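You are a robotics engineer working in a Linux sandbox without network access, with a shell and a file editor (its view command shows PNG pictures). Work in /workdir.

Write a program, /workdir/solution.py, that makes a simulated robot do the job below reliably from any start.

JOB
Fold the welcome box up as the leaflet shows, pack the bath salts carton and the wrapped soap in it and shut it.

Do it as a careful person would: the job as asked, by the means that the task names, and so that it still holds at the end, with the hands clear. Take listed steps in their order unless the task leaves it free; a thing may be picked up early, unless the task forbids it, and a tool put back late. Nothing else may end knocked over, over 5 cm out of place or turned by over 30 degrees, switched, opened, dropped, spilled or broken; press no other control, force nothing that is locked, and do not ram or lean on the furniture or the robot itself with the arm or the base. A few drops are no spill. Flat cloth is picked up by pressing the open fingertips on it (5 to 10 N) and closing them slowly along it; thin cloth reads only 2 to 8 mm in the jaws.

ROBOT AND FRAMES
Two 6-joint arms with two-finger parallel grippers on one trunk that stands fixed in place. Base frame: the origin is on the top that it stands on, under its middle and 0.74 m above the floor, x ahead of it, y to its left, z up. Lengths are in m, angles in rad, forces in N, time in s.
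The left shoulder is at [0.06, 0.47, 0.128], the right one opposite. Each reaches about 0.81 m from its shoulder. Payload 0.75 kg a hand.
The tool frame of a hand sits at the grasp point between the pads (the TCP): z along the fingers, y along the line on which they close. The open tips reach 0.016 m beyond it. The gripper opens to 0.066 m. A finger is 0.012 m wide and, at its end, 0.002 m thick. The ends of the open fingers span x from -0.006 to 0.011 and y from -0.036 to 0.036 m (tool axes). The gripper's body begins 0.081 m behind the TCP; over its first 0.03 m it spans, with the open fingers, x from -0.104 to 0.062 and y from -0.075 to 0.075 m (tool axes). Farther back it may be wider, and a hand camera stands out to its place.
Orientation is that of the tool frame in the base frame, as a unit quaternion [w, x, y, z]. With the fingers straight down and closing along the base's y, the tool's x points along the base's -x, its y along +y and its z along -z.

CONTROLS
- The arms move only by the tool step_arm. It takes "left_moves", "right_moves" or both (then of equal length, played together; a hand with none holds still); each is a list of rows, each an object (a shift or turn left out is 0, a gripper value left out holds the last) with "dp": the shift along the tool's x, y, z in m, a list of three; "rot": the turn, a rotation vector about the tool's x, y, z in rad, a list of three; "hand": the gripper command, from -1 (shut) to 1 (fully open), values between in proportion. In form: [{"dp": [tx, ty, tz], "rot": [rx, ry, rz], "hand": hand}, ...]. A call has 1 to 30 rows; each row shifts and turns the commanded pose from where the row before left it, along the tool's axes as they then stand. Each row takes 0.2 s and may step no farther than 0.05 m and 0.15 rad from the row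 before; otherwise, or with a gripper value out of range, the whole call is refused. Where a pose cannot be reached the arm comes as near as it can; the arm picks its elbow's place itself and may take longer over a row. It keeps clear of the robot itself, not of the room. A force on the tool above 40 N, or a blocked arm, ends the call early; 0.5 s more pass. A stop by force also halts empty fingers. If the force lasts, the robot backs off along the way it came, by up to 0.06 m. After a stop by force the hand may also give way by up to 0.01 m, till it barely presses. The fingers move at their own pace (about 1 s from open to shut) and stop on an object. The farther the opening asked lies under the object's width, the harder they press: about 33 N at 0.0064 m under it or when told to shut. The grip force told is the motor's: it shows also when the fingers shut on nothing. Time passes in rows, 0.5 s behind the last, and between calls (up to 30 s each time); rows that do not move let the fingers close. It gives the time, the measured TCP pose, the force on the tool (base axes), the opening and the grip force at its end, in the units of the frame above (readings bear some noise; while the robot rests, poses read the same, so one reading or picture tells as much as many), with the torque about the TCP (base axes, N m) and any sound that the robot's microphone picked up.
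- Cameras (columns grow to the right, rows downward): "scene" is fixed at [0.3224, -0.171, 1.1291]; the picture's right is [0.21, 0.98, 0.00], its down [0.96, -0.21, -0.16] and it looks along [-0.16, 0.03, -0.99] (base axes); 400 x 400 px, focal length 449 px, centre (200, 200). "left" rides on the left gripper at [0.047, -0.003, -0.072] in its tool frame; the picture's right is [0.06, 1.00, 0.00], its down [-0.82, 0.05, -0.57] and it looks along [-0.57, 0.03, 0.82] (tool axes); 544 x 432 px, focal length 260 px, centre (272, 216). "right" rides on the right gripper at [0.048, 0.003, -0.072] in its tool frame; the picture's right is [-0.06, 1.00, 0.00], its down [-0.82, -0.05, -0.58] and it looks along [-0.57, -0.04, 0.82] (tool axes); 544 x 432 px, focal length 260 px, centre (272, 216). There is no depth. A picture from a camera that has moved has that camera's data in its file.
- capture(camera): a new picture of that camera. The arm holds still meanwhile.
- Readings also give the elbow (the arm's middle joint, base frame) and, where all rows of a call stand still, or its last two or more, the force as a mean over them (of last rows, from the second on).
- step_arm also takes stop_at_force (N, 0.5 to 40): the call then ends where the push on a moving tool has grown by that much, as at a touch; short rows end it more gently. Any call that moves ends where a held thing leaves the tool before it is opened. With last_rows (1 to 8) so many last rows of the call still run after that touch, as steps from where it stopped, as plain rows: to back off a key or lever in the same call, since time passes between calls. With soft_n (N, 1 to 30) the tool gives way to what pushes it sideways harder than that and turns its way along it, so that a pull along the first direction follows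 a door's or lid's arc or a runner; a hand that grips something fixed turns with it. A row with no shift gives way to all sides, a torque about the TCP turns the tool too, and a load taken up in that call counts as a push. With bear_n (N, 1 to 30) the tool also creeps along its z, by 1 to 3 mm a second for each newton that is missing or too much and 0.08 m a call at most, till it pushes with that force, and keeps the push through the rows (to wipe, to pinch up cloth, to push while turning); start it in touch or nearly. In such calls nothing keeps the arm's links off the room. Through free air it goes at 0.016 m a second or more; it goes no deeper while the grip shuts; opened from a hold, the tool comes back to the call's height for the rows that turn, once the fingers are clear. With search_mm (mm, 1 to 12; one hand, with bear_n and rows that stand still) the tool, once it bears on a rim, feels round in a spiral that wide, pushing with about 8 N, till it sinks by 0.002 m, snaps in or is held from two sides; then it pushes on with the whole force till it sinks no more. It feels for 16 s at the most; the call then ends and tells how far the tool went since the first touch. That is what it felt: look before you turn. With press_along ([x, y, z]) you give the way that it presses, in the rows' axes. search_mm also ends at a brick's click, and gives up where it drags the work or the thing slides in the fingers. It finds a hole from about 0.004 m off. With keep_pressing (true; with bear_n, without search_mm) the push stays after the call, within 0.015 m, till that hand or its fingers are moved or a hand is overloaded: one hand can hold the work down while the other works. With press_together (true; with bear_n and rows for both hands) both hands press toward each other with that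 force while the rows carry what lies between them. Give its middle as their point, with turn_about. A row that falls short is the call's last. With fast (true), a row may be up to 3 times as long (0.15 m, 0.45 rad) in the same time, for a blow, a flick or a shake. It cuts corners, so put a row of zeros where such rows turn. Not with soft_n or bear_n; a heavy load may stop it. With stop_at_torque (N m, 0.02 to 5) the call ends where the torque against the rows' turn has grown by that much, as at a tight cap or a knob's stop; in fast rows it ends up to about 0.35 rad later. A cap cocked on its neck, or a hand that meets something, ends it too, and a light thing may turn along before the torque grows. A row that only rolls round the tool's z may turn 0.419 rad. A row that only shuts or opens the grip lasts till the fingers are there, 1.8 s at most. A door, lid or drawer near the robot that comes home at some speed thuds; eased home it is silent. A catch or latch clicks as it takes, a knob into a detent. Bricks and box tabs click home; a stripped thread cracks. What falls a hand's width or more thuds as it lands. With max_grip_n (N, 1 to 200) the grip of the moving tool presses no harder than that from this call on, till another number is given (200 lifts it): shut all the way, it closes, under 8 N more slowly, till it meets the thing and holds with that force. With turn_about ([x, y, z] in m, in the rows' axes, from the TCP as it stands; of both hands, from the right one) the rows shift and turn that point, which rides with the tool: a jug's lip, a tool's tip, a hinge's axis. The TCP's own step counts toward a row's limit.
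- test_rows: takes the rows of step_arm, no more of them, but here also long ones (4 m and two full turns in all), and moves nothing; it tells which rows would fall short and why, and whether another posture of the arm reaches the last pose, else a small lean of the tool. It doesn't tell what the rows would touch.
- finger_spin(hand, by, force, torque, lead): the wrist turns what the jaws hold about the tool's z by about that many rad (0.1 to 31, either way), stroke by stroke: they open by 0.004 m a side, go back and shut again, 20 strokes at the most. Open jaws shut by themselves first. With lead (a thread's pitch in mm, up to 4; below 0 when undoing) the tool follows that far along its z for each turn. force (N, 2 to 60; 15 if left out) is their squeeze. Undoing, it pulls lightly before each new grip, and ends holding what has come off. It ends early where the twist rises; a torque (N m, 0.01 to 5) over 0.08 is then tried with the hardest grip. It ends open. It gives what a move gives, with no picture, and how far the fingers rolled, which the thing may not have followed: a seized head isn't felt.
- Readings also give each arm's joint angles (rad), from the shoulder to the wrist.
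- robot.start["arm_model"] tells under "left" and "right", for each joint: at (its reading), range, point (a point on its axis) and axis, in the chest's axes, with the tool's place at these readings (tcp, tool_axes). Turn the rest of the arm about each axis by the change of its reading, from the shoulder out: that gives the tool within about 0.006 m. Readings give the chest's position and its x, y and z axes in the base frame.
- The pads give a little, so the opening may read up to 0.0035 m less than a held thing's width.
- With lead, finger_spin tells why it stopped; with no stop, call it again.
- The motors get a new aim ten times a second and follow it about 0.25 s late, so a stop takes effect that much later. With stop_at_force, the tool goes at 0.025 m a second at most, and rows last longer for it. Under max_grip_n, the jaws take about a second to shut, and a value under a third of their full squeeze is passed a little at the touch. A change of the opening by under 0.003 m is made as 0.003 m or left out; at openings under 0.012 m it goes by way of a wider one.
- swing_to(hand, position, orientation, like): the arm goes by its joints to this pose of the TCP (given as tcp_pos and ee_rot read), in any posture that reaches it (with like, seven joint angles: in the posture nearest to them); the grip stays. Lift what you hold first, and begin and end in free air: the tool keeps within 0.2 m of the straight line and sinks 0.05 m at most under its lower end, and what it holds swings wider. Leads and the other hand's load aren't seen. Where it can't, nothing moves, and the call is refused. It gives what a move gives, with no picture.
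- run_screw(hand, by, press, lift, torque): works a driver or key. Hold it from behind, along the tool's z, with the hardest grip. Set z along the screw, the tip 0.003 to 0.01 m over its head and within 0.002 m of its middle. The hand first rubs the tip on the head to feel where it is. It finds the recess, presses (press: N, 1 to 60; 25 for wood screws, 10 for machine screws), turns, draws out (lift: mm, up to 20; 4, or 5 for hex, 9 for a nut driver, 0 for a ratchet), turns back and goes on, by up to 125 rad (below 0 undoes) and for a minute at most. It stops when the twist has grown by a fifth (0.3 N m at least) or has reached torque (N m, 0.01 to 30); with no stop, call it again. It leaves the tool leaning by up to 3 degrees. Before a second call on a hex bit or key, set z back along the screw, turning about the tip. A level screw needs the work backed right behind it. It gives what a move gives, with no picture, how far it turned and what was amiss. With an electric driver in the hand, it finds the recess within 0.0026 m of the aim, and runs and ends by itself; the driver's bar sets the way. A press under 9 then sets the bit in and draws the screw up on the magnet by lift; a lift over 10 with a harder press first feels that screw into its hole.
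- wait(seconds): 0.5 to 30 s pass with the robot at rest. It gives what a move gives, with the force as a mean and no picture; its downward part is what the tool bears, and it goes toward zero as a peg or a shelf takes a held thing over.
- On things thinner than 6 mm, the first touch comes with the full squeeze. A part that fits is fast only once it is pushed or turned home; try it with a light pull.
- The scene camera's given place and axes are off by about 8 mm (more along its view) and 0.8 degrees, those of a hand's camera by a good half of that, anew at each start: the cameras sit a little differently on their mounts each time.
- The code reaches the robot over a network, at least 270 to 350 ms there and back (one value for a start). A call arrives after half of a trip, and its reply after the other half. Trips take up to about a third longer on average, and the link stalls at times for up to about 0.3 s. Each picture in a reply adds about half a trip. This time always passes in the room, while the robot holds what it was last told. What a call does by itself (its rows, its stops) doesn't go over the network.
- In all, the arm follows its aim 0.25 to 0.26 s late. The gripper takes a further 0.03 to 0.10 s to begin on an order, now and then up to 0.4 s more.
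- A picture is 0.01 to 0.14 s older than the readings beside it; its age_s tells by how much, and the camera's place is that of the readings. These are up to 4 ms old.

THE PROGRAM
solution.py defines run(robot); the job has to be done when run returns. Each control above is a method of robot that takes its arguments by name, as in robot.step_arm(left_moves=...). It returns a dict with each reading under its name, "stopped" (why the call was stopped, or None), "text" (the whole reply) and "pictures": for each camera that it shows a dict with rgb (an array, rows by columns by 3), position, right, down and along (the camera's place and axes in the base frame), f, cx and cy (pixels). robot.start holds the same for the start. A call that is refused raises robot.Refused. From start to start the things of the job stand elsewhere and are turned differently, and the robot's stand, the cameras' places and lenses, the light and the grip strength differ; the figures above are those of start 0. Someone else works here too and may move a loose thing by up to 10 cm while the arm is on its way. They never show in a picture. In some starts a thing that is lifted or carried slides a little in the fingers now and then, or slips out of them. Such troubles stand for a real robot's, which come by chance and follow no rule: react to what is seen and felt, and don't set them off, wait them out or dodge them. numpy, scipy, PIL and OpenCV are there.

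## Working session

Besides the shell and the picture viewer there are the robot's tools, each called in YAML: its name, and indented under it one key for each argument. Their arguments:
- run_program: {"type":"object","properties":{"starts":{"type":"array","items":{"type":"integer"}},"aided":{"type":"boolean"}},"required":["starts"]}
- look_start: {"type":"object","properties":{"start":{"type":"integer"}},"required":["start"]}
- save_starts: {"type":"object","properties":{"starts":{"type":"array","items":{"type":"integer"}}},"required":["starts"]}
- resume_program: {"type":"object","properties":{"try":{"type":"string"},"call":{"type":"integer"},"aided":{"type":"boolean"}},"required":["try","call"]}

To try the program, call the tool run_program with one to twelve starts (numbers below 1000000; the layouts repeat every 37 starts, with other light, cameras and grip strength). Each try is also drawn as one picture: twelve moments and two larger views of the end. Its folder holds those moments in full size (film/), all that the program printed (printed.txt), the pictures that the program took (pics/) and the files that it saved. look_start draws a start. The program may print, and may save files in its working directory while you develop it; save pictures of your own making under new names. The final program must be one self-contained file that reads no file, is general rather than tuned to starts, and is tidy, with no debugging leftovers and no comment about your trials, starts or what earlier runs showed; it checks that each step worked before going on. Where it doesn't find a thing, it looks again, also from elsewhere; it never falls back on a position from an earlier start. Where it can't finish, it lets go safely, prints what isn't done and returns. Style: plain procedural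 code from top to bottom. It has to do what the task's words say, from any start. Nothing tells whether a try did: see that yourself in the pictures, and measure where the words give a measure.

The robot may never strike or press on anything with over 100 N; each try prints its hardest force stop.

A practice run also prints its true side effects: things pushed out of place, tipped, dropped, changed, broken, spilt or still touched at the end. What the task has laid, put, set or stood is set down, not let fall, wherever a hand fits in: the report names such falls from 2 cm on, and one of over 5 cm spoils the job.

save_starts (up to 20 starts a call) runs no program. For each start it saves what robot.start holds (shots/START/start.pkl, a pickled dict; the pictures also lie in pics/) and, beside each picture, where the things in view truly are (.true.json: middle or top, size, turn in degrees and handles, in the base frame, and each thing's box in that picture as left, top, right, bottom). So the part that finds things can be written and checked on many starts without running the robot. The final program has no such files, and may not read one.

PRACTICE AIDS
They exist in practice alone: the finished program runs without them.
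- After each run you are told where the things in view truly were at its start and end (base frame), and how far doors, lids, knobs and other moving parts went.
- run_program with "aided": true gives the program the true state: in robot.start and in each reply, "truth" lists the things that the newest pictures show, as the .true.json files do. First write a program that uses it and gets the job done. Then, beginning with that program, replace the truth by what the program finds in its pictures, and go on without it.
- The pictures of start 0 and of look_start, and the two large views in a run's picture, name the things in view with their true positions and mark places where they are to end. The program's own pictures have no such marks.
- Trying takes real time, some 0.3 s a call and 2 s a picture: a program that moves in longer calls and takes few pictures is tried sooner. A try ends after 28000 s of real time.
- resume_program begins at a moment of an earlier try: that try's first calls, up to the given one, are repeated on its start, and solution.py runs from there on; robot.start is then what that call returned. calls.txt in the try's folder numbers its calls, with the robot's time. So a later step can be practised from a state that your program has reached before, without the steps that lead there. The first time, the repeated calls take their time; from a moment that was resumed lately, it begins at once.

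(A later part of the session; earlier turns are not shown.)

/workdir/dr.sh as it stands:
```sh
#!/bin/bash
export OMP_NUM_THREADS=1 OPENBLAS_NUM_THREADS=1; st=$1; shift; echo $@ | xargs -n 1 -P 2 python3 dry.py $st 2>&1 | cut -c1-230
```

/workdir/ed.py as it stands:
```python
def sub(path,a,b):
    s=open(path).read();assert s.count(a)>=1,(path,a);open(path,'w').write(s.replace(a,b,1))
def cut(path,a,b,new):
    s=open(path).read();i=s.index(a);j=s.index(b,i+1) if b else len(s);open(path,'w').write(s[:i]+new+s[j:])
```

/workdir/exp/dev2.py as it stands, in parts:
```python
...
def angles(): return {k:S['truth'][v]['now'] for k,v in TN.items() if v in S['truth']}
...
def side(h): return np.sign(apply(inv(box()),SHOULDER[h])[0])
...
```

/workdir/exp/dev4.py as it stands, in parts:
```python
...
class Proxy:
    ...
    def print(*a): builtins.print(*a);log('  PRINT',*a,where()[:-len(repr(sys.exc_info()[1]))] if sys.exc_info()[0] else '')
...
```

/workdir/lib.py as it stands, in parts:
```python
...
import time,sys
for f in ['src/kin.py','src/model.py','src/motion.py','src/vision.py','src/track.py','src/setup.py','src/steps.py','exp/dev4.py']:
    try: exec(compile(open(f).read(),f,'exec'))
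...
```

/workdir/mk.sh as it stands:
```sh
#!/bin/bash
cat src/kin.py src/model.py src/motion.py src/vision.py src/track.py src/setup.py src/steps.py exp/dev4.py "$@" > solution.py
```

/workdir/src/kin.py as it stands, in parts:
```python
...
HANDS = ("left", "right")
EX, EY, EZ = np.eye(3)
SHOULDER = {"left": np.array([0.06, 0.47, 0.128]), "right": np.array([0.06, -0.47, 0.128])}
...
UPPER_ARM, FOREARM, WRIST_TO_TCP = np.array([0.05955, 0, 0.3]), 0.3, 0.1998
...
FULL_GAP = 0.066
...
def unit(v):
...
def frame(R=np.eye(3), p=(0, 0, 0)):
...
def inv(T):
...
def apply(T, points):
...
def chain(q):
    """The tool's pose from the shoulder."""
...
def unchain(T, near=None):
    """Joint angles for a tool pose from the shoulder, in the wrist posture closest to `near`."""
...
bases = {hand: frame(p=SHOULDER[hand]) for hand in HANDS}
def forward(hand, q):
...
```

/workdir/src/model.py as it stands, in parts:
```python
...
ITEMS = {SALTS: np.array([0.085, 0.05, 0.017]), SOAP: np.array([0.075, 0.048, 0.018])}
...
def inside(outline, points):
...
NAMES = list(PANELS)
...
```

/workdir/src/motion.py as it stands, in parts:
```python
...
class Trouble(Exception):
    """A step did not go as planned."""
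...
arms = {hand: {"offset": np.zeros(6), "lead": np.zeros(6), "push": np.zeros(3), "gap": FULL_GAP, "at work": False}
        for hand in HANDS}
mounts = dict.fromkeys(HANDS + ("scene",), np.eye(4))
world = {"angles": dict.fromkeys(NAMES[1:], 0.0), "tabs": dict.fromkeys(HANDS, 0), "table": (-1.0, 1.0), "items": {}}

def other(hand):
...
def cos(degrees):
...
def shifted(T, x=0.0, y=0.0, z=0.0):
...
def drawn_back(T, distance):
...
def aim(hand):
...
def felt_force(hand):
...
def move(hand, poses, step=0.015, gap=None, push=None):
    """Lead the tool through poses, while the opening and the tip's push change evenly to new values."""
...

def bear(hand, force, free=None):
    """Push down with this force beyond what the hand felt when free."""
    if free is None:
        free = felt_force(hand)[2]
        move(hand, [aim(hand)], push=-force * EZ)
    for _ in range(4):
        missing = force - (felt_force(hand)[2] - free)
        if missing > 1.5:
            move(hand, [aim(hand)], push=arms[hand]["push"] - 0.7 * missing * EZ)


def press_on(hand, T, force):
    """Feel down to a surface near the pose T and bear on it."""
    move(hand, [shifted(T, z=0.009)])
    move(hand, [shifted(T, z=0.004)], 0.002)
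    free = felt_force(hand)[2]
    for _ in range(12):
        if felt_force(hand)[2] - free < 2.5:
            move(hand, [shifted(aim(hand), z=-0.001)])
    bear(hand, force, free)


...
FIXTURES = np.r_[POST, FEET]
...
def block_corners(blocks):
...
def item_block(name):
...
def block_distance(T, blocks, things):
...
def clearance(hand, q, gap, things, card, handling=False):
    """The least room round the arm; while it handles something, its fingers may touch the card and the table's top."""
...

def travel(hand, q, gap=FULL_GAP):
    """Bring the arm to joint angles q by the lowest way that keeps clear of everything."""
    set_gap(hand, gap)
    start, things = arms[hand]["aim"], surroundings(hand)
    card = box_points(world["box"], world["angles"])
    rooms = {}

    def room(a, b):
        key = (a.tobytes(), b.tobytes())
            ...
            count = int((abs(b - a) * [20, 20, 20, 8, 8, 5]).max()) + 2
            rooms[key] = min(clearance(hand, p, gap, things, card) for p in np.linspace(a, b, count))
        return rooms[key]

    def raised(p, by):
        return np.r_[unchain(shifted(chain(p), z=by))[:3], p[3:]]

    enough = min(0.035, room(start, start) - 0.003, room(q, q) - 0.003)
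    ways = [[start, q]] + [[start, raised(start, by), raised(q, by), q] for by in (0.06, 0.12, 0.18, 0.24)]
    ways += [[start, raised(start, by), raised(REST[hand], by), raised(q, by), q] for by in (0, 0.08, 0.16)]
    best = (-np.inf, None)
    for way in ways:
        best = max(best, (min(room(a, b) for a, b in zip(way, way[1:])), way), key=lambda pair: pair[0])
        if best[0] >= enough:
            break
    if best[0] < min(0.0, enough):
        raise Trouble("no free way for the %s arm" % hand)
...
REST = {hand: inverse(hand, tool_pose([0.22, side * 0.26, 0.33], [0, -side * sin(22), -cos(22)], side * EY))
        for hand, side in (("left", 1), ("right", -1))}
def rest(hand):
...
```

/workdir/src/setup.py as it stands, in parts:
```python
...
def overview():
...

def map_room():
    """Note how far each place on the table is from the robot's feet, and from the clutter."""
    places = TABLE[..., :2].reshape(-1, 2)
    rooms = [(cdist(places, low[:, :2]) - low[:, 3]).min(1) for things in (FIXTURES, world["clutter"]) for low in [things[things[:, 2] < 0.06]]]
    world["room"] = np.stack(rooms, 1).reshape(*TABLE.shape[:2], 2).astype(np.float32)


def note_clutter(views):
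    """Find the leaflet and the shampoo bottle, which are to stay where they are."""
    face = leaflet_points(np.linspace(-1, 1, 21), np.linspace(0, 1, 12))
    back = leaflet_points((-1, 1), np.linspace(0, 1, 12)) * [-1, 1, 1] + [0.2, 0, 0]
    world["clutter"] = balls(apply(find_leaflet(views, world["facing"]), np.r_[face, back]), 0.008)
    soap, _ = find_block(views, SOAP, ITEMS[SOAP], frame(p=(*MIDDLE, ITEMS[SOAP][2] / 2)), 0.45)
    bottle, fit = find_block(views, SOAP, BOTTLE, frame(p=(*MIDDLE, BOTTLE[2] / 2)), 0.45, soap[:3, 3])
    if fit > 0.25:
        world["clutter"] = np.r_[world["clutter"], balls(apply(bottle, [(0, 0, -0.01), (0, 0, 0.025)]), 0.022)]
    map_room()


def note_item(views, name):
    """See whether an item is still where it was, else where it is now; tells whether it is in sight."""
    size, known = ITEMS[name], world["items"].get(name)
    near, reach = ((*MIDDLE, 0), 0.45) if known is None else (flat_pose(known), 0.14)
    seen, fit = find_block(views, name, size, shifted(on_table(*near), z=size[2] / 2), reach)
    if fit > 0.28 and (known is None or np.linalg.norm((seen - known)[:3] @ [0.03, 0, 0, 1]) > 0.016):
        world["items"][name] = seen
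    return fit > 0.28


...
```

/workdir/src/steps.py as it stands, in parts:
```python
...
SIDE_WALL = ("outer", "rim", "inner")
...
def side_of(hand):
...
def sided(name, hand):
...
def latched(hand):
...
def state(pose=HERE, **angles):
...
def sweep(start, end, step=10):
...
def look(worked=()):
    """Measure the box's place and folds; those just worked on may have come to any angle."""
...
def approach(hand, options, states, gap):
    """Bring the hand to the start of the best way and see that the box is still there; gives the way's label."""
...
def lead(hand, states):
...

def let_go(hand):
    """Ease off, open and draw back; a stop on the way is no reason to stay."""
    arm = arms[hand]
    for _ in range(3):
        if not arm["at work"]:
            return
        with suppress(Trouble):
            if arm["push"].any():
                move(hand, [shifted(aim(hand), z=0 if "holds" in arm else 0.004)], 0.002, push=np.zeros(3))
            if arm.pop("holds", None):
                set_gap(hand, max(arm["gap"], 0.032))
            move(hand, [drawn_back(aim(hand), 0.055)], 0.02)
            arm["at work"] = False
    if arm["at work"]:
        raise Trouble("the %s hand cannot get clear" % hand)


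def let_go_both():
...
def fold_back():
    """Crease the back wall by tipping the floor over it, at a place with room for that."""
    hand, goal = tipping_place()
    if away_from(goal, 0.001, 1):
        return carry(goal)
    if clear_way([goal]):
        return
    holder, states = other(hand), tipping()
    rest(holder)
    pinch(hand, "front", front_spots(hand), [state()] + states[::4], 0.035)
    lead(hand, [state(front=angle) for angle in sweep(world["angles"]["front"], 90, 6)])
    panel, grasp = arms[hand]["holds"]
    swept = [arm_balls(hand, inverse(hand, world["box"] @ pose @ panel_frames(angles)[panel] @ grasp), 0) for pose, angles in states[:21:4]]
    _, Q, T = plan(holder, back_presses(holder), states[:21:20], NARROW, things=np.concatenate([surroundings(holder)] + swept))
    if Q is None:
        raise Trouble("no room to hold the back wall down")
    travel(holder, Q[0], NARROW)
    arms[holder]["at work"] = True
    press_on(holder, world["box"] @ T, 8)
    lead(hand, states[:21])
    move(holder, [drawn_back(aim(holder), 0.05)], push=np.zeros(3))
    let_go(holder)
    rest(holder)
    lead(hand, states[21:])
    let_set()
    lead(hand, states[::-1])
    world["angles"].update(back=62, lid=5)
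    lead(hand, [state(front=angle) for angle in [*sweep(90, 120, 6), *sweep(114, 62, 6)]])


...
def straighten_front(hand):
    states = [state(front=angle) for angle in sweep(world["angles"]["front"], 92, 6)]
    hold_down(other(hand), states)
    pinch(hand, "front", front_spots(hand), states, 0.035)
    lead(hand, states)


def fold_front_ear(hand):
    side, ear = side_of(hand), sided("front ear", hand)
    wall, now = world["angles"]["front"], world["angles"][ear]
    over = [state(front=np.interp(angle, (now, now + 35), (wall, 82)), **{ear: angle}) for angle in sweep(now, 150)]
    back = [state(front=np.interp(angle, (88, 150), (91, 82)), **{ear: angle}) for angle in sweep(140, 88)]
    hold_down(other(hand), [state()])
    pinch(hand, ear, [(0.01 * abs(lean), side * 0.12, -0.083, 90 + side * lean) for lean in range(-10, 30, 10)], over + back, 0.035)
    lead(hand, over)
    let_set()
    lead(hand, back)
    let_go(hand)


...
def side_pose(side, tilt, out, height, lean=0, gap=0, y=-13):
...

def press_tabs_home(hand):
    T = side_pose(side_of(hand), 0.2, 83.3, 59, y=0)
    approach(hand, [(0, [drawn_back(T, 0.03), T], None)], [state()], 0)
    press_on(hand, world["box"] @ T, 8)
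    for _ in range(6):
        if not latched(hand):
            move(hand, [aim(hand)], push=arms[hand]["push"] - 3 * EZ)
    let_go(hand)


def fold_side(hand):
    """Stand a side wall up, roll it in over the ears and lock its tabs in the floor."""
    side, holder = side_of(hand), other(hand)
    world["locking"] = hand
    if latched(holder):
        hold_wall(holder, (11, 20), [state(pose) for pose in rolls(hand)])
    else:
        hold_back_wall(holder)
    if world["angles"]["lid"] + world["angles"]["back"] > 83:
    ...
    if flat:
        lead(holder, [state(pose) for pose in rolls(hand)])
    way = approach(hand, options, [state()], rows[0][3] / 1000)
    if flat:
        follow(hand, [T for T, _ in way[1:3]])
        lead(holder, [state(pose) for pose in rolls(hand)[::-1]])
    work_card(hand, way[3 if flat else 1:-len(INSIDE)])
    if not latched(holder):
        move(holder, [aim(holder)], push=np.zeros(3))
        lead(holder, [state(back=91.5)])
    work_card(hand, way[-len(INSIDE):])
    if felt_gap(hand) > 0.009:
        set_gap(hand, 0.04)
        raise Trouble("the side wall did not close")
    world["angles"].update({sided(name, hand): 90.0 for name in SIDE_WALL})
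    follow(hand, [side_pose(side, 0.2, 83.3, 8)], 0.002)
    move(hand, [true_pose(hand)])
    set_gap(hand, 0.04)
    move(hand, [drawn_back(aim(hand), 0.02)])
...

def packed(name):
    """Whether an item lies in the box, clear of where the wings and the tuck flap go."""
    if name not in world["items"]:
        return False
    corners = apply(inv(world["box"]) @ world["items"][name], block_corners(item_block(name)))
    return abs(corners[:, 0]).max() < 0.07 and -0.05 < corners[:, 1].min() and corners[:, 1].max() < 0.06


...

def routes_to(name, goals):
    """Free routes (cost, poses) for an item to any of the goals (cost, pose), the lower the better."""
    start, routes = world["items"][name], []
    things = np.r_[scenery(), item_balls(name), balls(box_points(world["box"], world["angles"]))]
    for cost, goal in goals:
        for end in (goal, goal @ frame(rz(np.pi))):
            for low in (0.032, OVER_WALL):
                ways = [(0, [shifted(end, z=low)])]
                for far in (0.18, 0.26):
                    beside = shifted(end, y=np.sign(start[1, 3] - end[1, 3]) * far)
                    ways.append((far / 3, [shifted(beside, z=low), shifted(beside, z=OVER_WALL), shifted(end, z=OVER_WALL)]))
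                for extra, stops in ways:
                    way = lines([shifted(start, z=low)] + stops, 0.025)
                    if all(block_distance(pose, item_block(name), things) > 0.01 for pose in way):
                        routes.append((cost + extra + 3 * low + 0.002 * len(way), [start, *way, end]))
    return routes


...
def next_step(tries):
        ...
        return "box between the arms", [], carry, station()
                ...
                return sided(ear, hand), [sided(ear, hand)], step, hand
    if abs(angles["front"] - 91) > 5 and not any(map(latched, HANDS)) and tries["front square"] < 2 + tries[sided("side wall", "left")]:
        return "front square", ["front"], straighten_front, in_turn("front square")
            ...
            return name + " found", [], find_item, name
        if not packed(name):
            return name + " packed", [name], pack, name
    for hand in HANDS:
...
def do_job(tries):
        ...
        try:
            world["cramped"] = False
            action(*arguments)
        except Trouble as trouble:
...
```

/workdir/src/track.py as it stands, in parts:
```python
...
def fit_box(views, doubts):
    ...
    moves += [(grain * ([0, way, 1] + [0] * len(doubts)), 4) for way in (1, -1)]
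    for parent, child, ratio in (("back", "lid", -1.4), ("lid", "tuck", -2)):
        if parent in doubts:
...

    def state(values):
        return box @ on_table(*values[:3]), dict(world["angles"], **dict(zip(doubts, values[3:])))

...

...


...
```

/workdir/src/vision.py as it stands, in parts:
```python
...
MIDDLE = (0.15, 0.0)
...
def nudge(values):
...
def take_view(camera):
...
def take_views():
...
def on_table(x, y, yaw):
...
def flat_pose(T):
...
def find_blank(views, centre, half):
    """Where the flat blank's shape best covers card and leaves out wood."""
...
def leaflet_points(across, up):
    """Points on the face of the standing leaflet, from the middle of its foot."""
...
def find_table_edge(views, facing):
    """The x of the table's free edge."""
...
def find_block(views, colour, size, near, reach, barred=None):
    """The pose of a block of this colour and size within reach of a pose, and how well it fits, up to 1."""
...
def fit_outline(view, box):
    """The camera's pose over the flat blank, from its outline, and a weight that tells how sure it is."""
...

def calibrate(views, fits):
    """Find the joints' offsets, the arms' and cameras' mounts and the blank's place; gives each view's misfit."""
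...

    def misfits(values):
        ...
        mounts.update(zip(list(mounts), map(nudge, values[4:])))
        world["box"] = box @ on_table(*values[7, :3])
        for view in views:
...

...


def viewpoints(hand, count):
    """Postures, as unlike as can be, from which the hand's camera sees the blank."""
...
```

```bash
cd /workdir && cp -r src old/src_ctx7a && python3 - <<'EOF'
from ed import *
M,S,V,U,T='src/motion.py','src/steps.py','src/vision.py','src/setup.py','src/track.py'
# motion
sub(M,'''world = {"angles": dict.fromkeys(NAMES[1:], 0.0), "tabs": dict.fromkeys(HANDS, 0), "table": (-1.0, 1.0), "items": {}}''',
'''world = {"box": np.eye(4), "angles": dict.fromkeys(NAMES[1:], 0.0), "tabs": dict.fromkeys(HANDS, 0),
         "table": (-1.0, 1.0), "clutter": np.zeros((0, 4)), "items": {}}''')
sub(M,'''    def raised(p, by):
        return np.r_[unchain(shifted(chain(p), z=by))[:3], p[3:]]

''','')
sub(M,'''def travel(hand''','''def raised(q, by):
    return np.r_[unchain(shifted(chain(q), z=by))[:3], q[3:]]


def travel(hand''')
cut(M,'def bear(','def press_on','''def push_down(hand, force):
    move(hand, [aim(hand)], push=-force * EZ)


def bear(hand, force, free=None):
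    """Push down with this force beyond what the hand felt when free."""
    if free is None:
        free = felt_force(hand)[2]
        push_down(hand, force)
    for _ in range(4):
        missing = force - (felt_force(hand)[2] - free)
        if missing > 1.5:
            push_down(hand, min(0.7 * missing, 5) - arms[hand]["push"][2])


''')
# tipping
sub(S,'''    lead(hand, states[:21])
    move(holder''','''    lead(hand, states[:21])
    push_down(hand, 5)
    move(holder''')
sub(S,'''    lead(hand, states[::-1])
''','''    lead(hand, states[:12:-1])
    push_down(hand, 0)
    lead(hand, states[12::-1])
''')
# front wall
sub(S,'sweep(world["angles"]["front"], 92, 6)]','sweep(world["angles"]["front"], 88, 6)]')
sub(S,'np.interp(angle, (88, 150), (91, 82))','np.interp(angle, (88, 150), (88.5, 82))')
sub(S,'abs(angles["front"] - 91) > 5 and','abs(angles["front"] - 88) > 3 and')
# side wall
cut(S,'def press_tabs_home','def fold_side','''def press_tabs_home(hand):
    """Press on the rim of a side wall that stays shut but has not clicked."""
    T = side_pose(side_of(hand), 0.2, 83.3, 59, y=0)
    approach(hand, [(0, [drawn_back(T, 0.04), T], None)], [state()], 0)
    press_on(hand, world["box"] @ T, 24)
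    world["tabs"][hand] += 1


''')
sub(S,'''        move(holder, [aim(holder)], push=np.zeros(3))
        lead(holder, [state(back=91.5)])
''','''        push_down(holder, 0)  # a back wall that leans in would be in the rim's way
        lead(holder, [state(back=91.5)])
''')
sub(S,'''    let_go(hand)
    if not latched(hand):
        press_tabs_home(hand)
''','''    let_go(hand)
''')
sub(S,'''        if not latched(hand):
            return sided("side wall", hand), [sided(name, hand) for name in SIDE_WALL], fold_side, hand
''','''        folds = [sided(name, hand) for name in SIDE_WALL]
        if not latched(hand):
            return sided("side wall", hand), folds, press_tabs_home if sum(map(angles.get, folds)) > 255 else fold_side, hand
''')
cut(T,'''    for parent, child, ratio''','''    def state(values)''','''    linked = [({"back": 2, "lid": -2.8}, 6), ({"lid": 2, "tuck": -4}, 6)]
    linked += [({"outer" + side: 2, "rim" + side: 2.2, "inner" + side: 1.6}, doubts.get("outer" + side, 0) / 4) for side in "+-"]
    moves = [(np.array([0, 0, 0] + [steps.get(name, 0) for name in doubts]), reach) for steps, reach in linked if reach > 10] + moves
    moves += [(np.array([0, 0, 0] + [steps.get(name, 0) for name in doubts]), reach) for steps, reach in linked[:2]]

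''')
# items
cut(S,'def packed(','def routes_to','''def packed(name, slack=0.0):
    """Whether an item lies in the box, clear of where the wings and the tuck flap go."""
    if name not in world["items"]:
        return False
    corners = apply(inv(world["box"]) @ world["items"][name], block_corners(item_block(name)))
    return (abs(corners[:, :2] - [0, 0.005]) - slack < [0.07, 0.055]).all()


def find_item(name):
    if not any(note_item(views, name) for views in look_round()):
        raise Trouble("the %s is not in sight" % name)


''')
sub(S,'''    for cost, goal in goals:
        for end''','''    enough = min(0.01, block_distance(start, item_block(name), things) - 0.004)
    for cost, goal in goals:
        for end''')
sub(S,'things) > 0.01 for pose in way','things) > enough for pose in way')
sub(S,'''        if not packed(name):
''','''        if not packed(name, 0.006 * (tries[name + " packed"] - 1)):
''')
cut(S,'''        try:
            world["cramped"] = False''',None,'''        inside = {item: inv(world["box"]) @ pose for item, pose in world["items"].items() if packed(item, 0.03) and item not in changed}
        try:
            world["cramped"] = False
            action(*arguments)
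        except Trouble as trouble:
            print("%s: %s" % (name, trouble))
            world["cramped"] = "no room" in str(trouble)
        let_go_both()
        views = look(changed)
        for item in list(world["items"]):
            if item in inside:
                world["items"][item] = world["box"] @ inside[item]
            if not note_item(views, item, 0.55 if item in inside else 0.28) and item in changed:
                del world["items"][item]
''')
cut(U,'def note_item',None,'''def note_item(views, name, enough=0.28):
    """See whether an item is still where it was, else where it is now; tells whether it is in sight."""
    size, known = ITEMS[name], world["items"].get(name)
    near, reach = ((*MIDDLE, 0), 0.45) if known is None else (flat_pose(known), 0.14)
    seen, fit = find_block(views, name, size, shifted(on_table(*near), z=size[2] / 2), reach)
    if fit > enough and (known is None or np.linalg.norm((seen - known)[:3] @ [0.03, 0, 0, 1]) > 0.016):
        world["items"][name] = seen
    return fit > enough


def survey(views):
    """Find the blank, calibrate both arms on it, and find what else is on the table."""
    world["box"], fit = find_blank(views, (*MIDDLE, 0), (0.3, 0.4, np.pi))
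    if fit < 0.2:
        raise Trouble("the flat box is not in sight")
    world["facing"] = 0.0 if world["box"][0, 1] > 0 else np.pi
    note_clutter(views)
    near, views = flat_pose(world["box"]), []
    for hand in HANDS:
        rest(other(hand))
        for q in viewpoints(hand, 8):
            travel(hand, q)
            views.append(take_view(hand))
    views = overview() + views
    calibrate(views, [fit_outline(view, find_blank([view], near, (0.08, 0.08, 0.2))[0]) for view in views])
    if (calibrate(views, [fit_outline(view, world["box"]) for view in views]) > 5).sum() > 3:
        raise Trouble("the views of the flat box do not agree")
    world["edge"] = find_table_edge(views, world["facing"])
    world["table"] = sorted([world["edge"], world["edge"] + 2 * np.cos(world["facing"])])
    note_clutter(views[:3])
    for name in ITEMS:
        note_item(views[:3], name)


def get_ready():
    for views in look_round():
        try:
            return survey(views)
        except Trouble as trouble:
            print("looking round: %s" % trouble)
            set_calibration(np.zeros((7, 6)))
    raise Trouble("the flat box could not be made out")
''')
sub(U,'''def map_room''','''def look_round():
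    """Views from the resting poses, and then with the arms turned to either side."""
    for turn in (0, 0.5, -0.5):
        for hand in HANDS:
            travel(hand, raised(REST[hand], 0.15 * abs(turn)) + np.sign(SHOULDER[hand][1]) * turn * np.eye(6)[0])
        yield take_views()


def map_room''')
sub(U,'''    back = leaflet_points((-1, 1), np.linspace(0, 1, 12)) * [-1, 1, 1] + [0.2, 0, 0]
''','''    foot = leaflet_points((-1, 1), np.linspace(0, 2, 12)) * [1, 1, 0]
''')
sub(U,'np.r_[face, back]','np.r_[face, foot]')
cut(V,'def calibrate','''        world["box"] = box @ on_table(*values[7''','''def set_calibration(values):
    """Take on the joints' offsets, the arms' mounts and the cameras' mounts, six values each."""
    for hand, offset, base in zip(HANDS, values, values[2:]):
        arms[hand].update(offset=offset, aim=arms[hand]["aim"] - arms[hand]["offset"] + offset)
        bases[hand] = frame(p=SHOULDER[hand]) @ nudge(base)
    mounts.update(zip(list(mounts), map(nudge, values[4:])))


def calibrate(views, fits):
    """Find the calibration and the blank's place that best explain the views; gives each view's misfit."""
    box = world["box"]
    spread = np.ravel([[0.04] * 6] * 2 + [[0.005, 0.005, 0.001, 0.004, 0.004, 0.001]] * 2 + [[0.008] * 3 + [0.005] * 3] * 2
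                      + [[0.015] * 3 + [0.012] * 3, [0.05] * 6])

    def misfits(values):
        values = values.reshape(-1, 6)
        set_calibration(values)
''')
EOF
python3 - <<'EOF'
exec(open('lib.py').read())
for h in HANDS:
    for turn in (0,.5,-.5):
        q=raised(REST[h],.15*abs(turn))+np.sign(SHOULDER[h][1])*turn*np.eye(6)[0];T=forward(h,q);print(h,q,T[:3,3],T[:3,2],clearance(h,q,FULL_GAP,FIXTURES,np.array([[9,9,9.]])))
EOF
```

```text
left [-0.688 -0.439  1.648 -0.295  1.677  0.814] [0.22  0.264 0.346] [-0.    -0.375 -0.927] 0.06
left [-0.188 -0.317  1.268 -0.295  1.677  0.814] [0.344 0.357 0.439] [ 0.405 -0.372 -0.835] 0.06
left [-1.188 -0.317  1.268 -0.295  1.677  0.814] [0.119 0.17  0.439] [-0.094 -0.542 -0.835] 0.06
right [ 0.688 -0.439  1.648  0.295  1.677 -0.814] [ 0.22  -0.264  0.346] [-0.     0.375 -0.927] 0.06
right [ 0.188 -0.317  1.268  0.295  1.677 -0.814] [ 0.344 -0.357  0.439] [ 0.405  0.372 -0.835] 0.06
right [ 1.188 -0.317  1.268  0.295  1.677 -0.814] [ 0.119 -0.17   0.439] [-0.094  0.542 -0.835] 0.06
```

```bash
cd /workdir && python3 - <<'EOF'
from ed import *
S='src/steps.py'
sub(S,'''        inside = {item: inv(world["box"]) @ pose for item, pose in world["items"].items() if packed(item, 0.03) and item not in changed}
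''','''        aboard = {item: inv(world["box"]) @ pose for item, pose in world["items"].items()
                  if tries[item + " packed"] and packed(item, 0.03) and item not in changed}
''')
sub(S,'''            if item in inside:
                world["items"][item] = world["box"] @ inside[item]
            if not note_item(views, item, 0.55 if item in inside else''','''            if item in aboard:
                world["items"][item] = world["box"] @ aboard[item]
            if not note_item(views, item, 0.55 if item in aboard else''')
sub('dry.py','back = leaflet_points((-1, 1), np.linspace(0, 1, 12)) * [-1, 1, 1] + [0.2, 0, 0]','back = leaflet_points((-1, 1), np.linspace(0, 2, 12)) * [1, 1, 0]')
EOF
time ./dr.sh - $(seq 0 36) > v/dry.txt; grep -c " L |" v/dry.txt; grep -v " L |" v/dry.txt; grep LIMIT v/dry.txt
```

```text
24
2 RF[b 32,22] RF[w 24,32] RF(-8,-19,-58) RF FAIL raise_front pinch approach approach travel: no free way for the right arm | 94s cpu 5
5 RF[b 34,24] RF[w 28,33] RF(-1,-23,-105) RF FAIL raise_front pinch approach approach travel: no free way for the right arm | 114s cpu 4
6 RF[w 35,36] RF(-4,-19,-76) RF FAIL raise_front pinch approach approach travel: no free way for the right arm | 72s cpu 3
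8 RF[b 4,26] RF[w 32,22] RF(-7,-20,-61) RF FAIL raise_front pinch approach approach travel: no free way for the right arm | 102s cpu 5
14 RF[b 32,27] RF[w 29,39] RF(-6,-18,-65) RF FAIL raise_front pinch approach approach travel: no free way for the right arm | 95s cpu 4
18 RF[b 1,20] RF[w 33,23] RF(-2,-21,-96) RF FAIL raise_front pinch approach approach travel: no free way for the right arm | 111s cpu 5
24 RF[b 32,22] RF[w 25,31] RF(-2,-20,-89) RF FAIL raise_front pinch approach approach travel: no free way for the right arm | 105s cpu 5
26 RF[b 22,33] RF[w 32,24] RF(-3,-21,-85) RF FAIL raise_front pinch approach approach travel: no free way for the right arm | 98s cpu 5
27 RF[b 34,23] RF[w 30,34] RF(-8,-19,-58) RF FAIL raise_front pinch approach approach travel: no free way for the right arm | 101s cpu 5
29 RF[b 1,20] RF[w 30,26] RF(-1,-24,-108) RF FAIL raise_front pinch approach approach travel: no free way for the right arm | 114s cpu 4
28 RF[b 2,23] RF[w 32,23] RF(-2,-22,-95) RF FAIL raise_front pinch approach approach travel: no free way for the right arm | 124s cpu 5
31 RF[b 34,23] RF[w 24,31] RF(-2,-21,-89) RF FAIL raise_front pinch approach approach travel: no free way for the right arm | 121s cpu 5
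36 RF[b 35,30] RF[w 22,32] RF(-4,-19,-73) RF FAIL raise_front pinch approach approach travel: no free way for the right arm | 94s cpu 5
real	2m56.443s
user	5m33.709s
sys	0m9.841s
```

```bash
cd /workdir && python3 - <<'EOF'
from ed import *
cut('src/motion.py','def raised','def travel','''def raised(q, by):
    """The posture with the wrist this much higher, and drawn in toward the shoulder."""
    T = chain(q)
    out = drawn_back(T, WRIST_TO_TCP)[:2, 3]
    inward = -unit(out) * np.clip(np.linalg.norm(out) - 0.09, 0, 1.2 * by)
    return np.r_[unchain(shifted(T, *inward, by))[:3], q[3:]]


''')
sub('src/motion.py','for by in (0.06, 0.12, 0.18, 0.24)]','for by in (0.05, 0.1, 0.15, 0.22)]')
EOF
time ./dr.sh - $(seq 0 36) > v/dry.txt; grep -c " L |" v/dry.txt; grep -v " L |" v/dry.txt; grep LIMIT v/dry.txt
```

```text
37
real	3m18.682s
user	6m15.285s
sys	0m11.952s
```

```bash
cd /workdir && ./mk.sh
```

```text
(no output)
```

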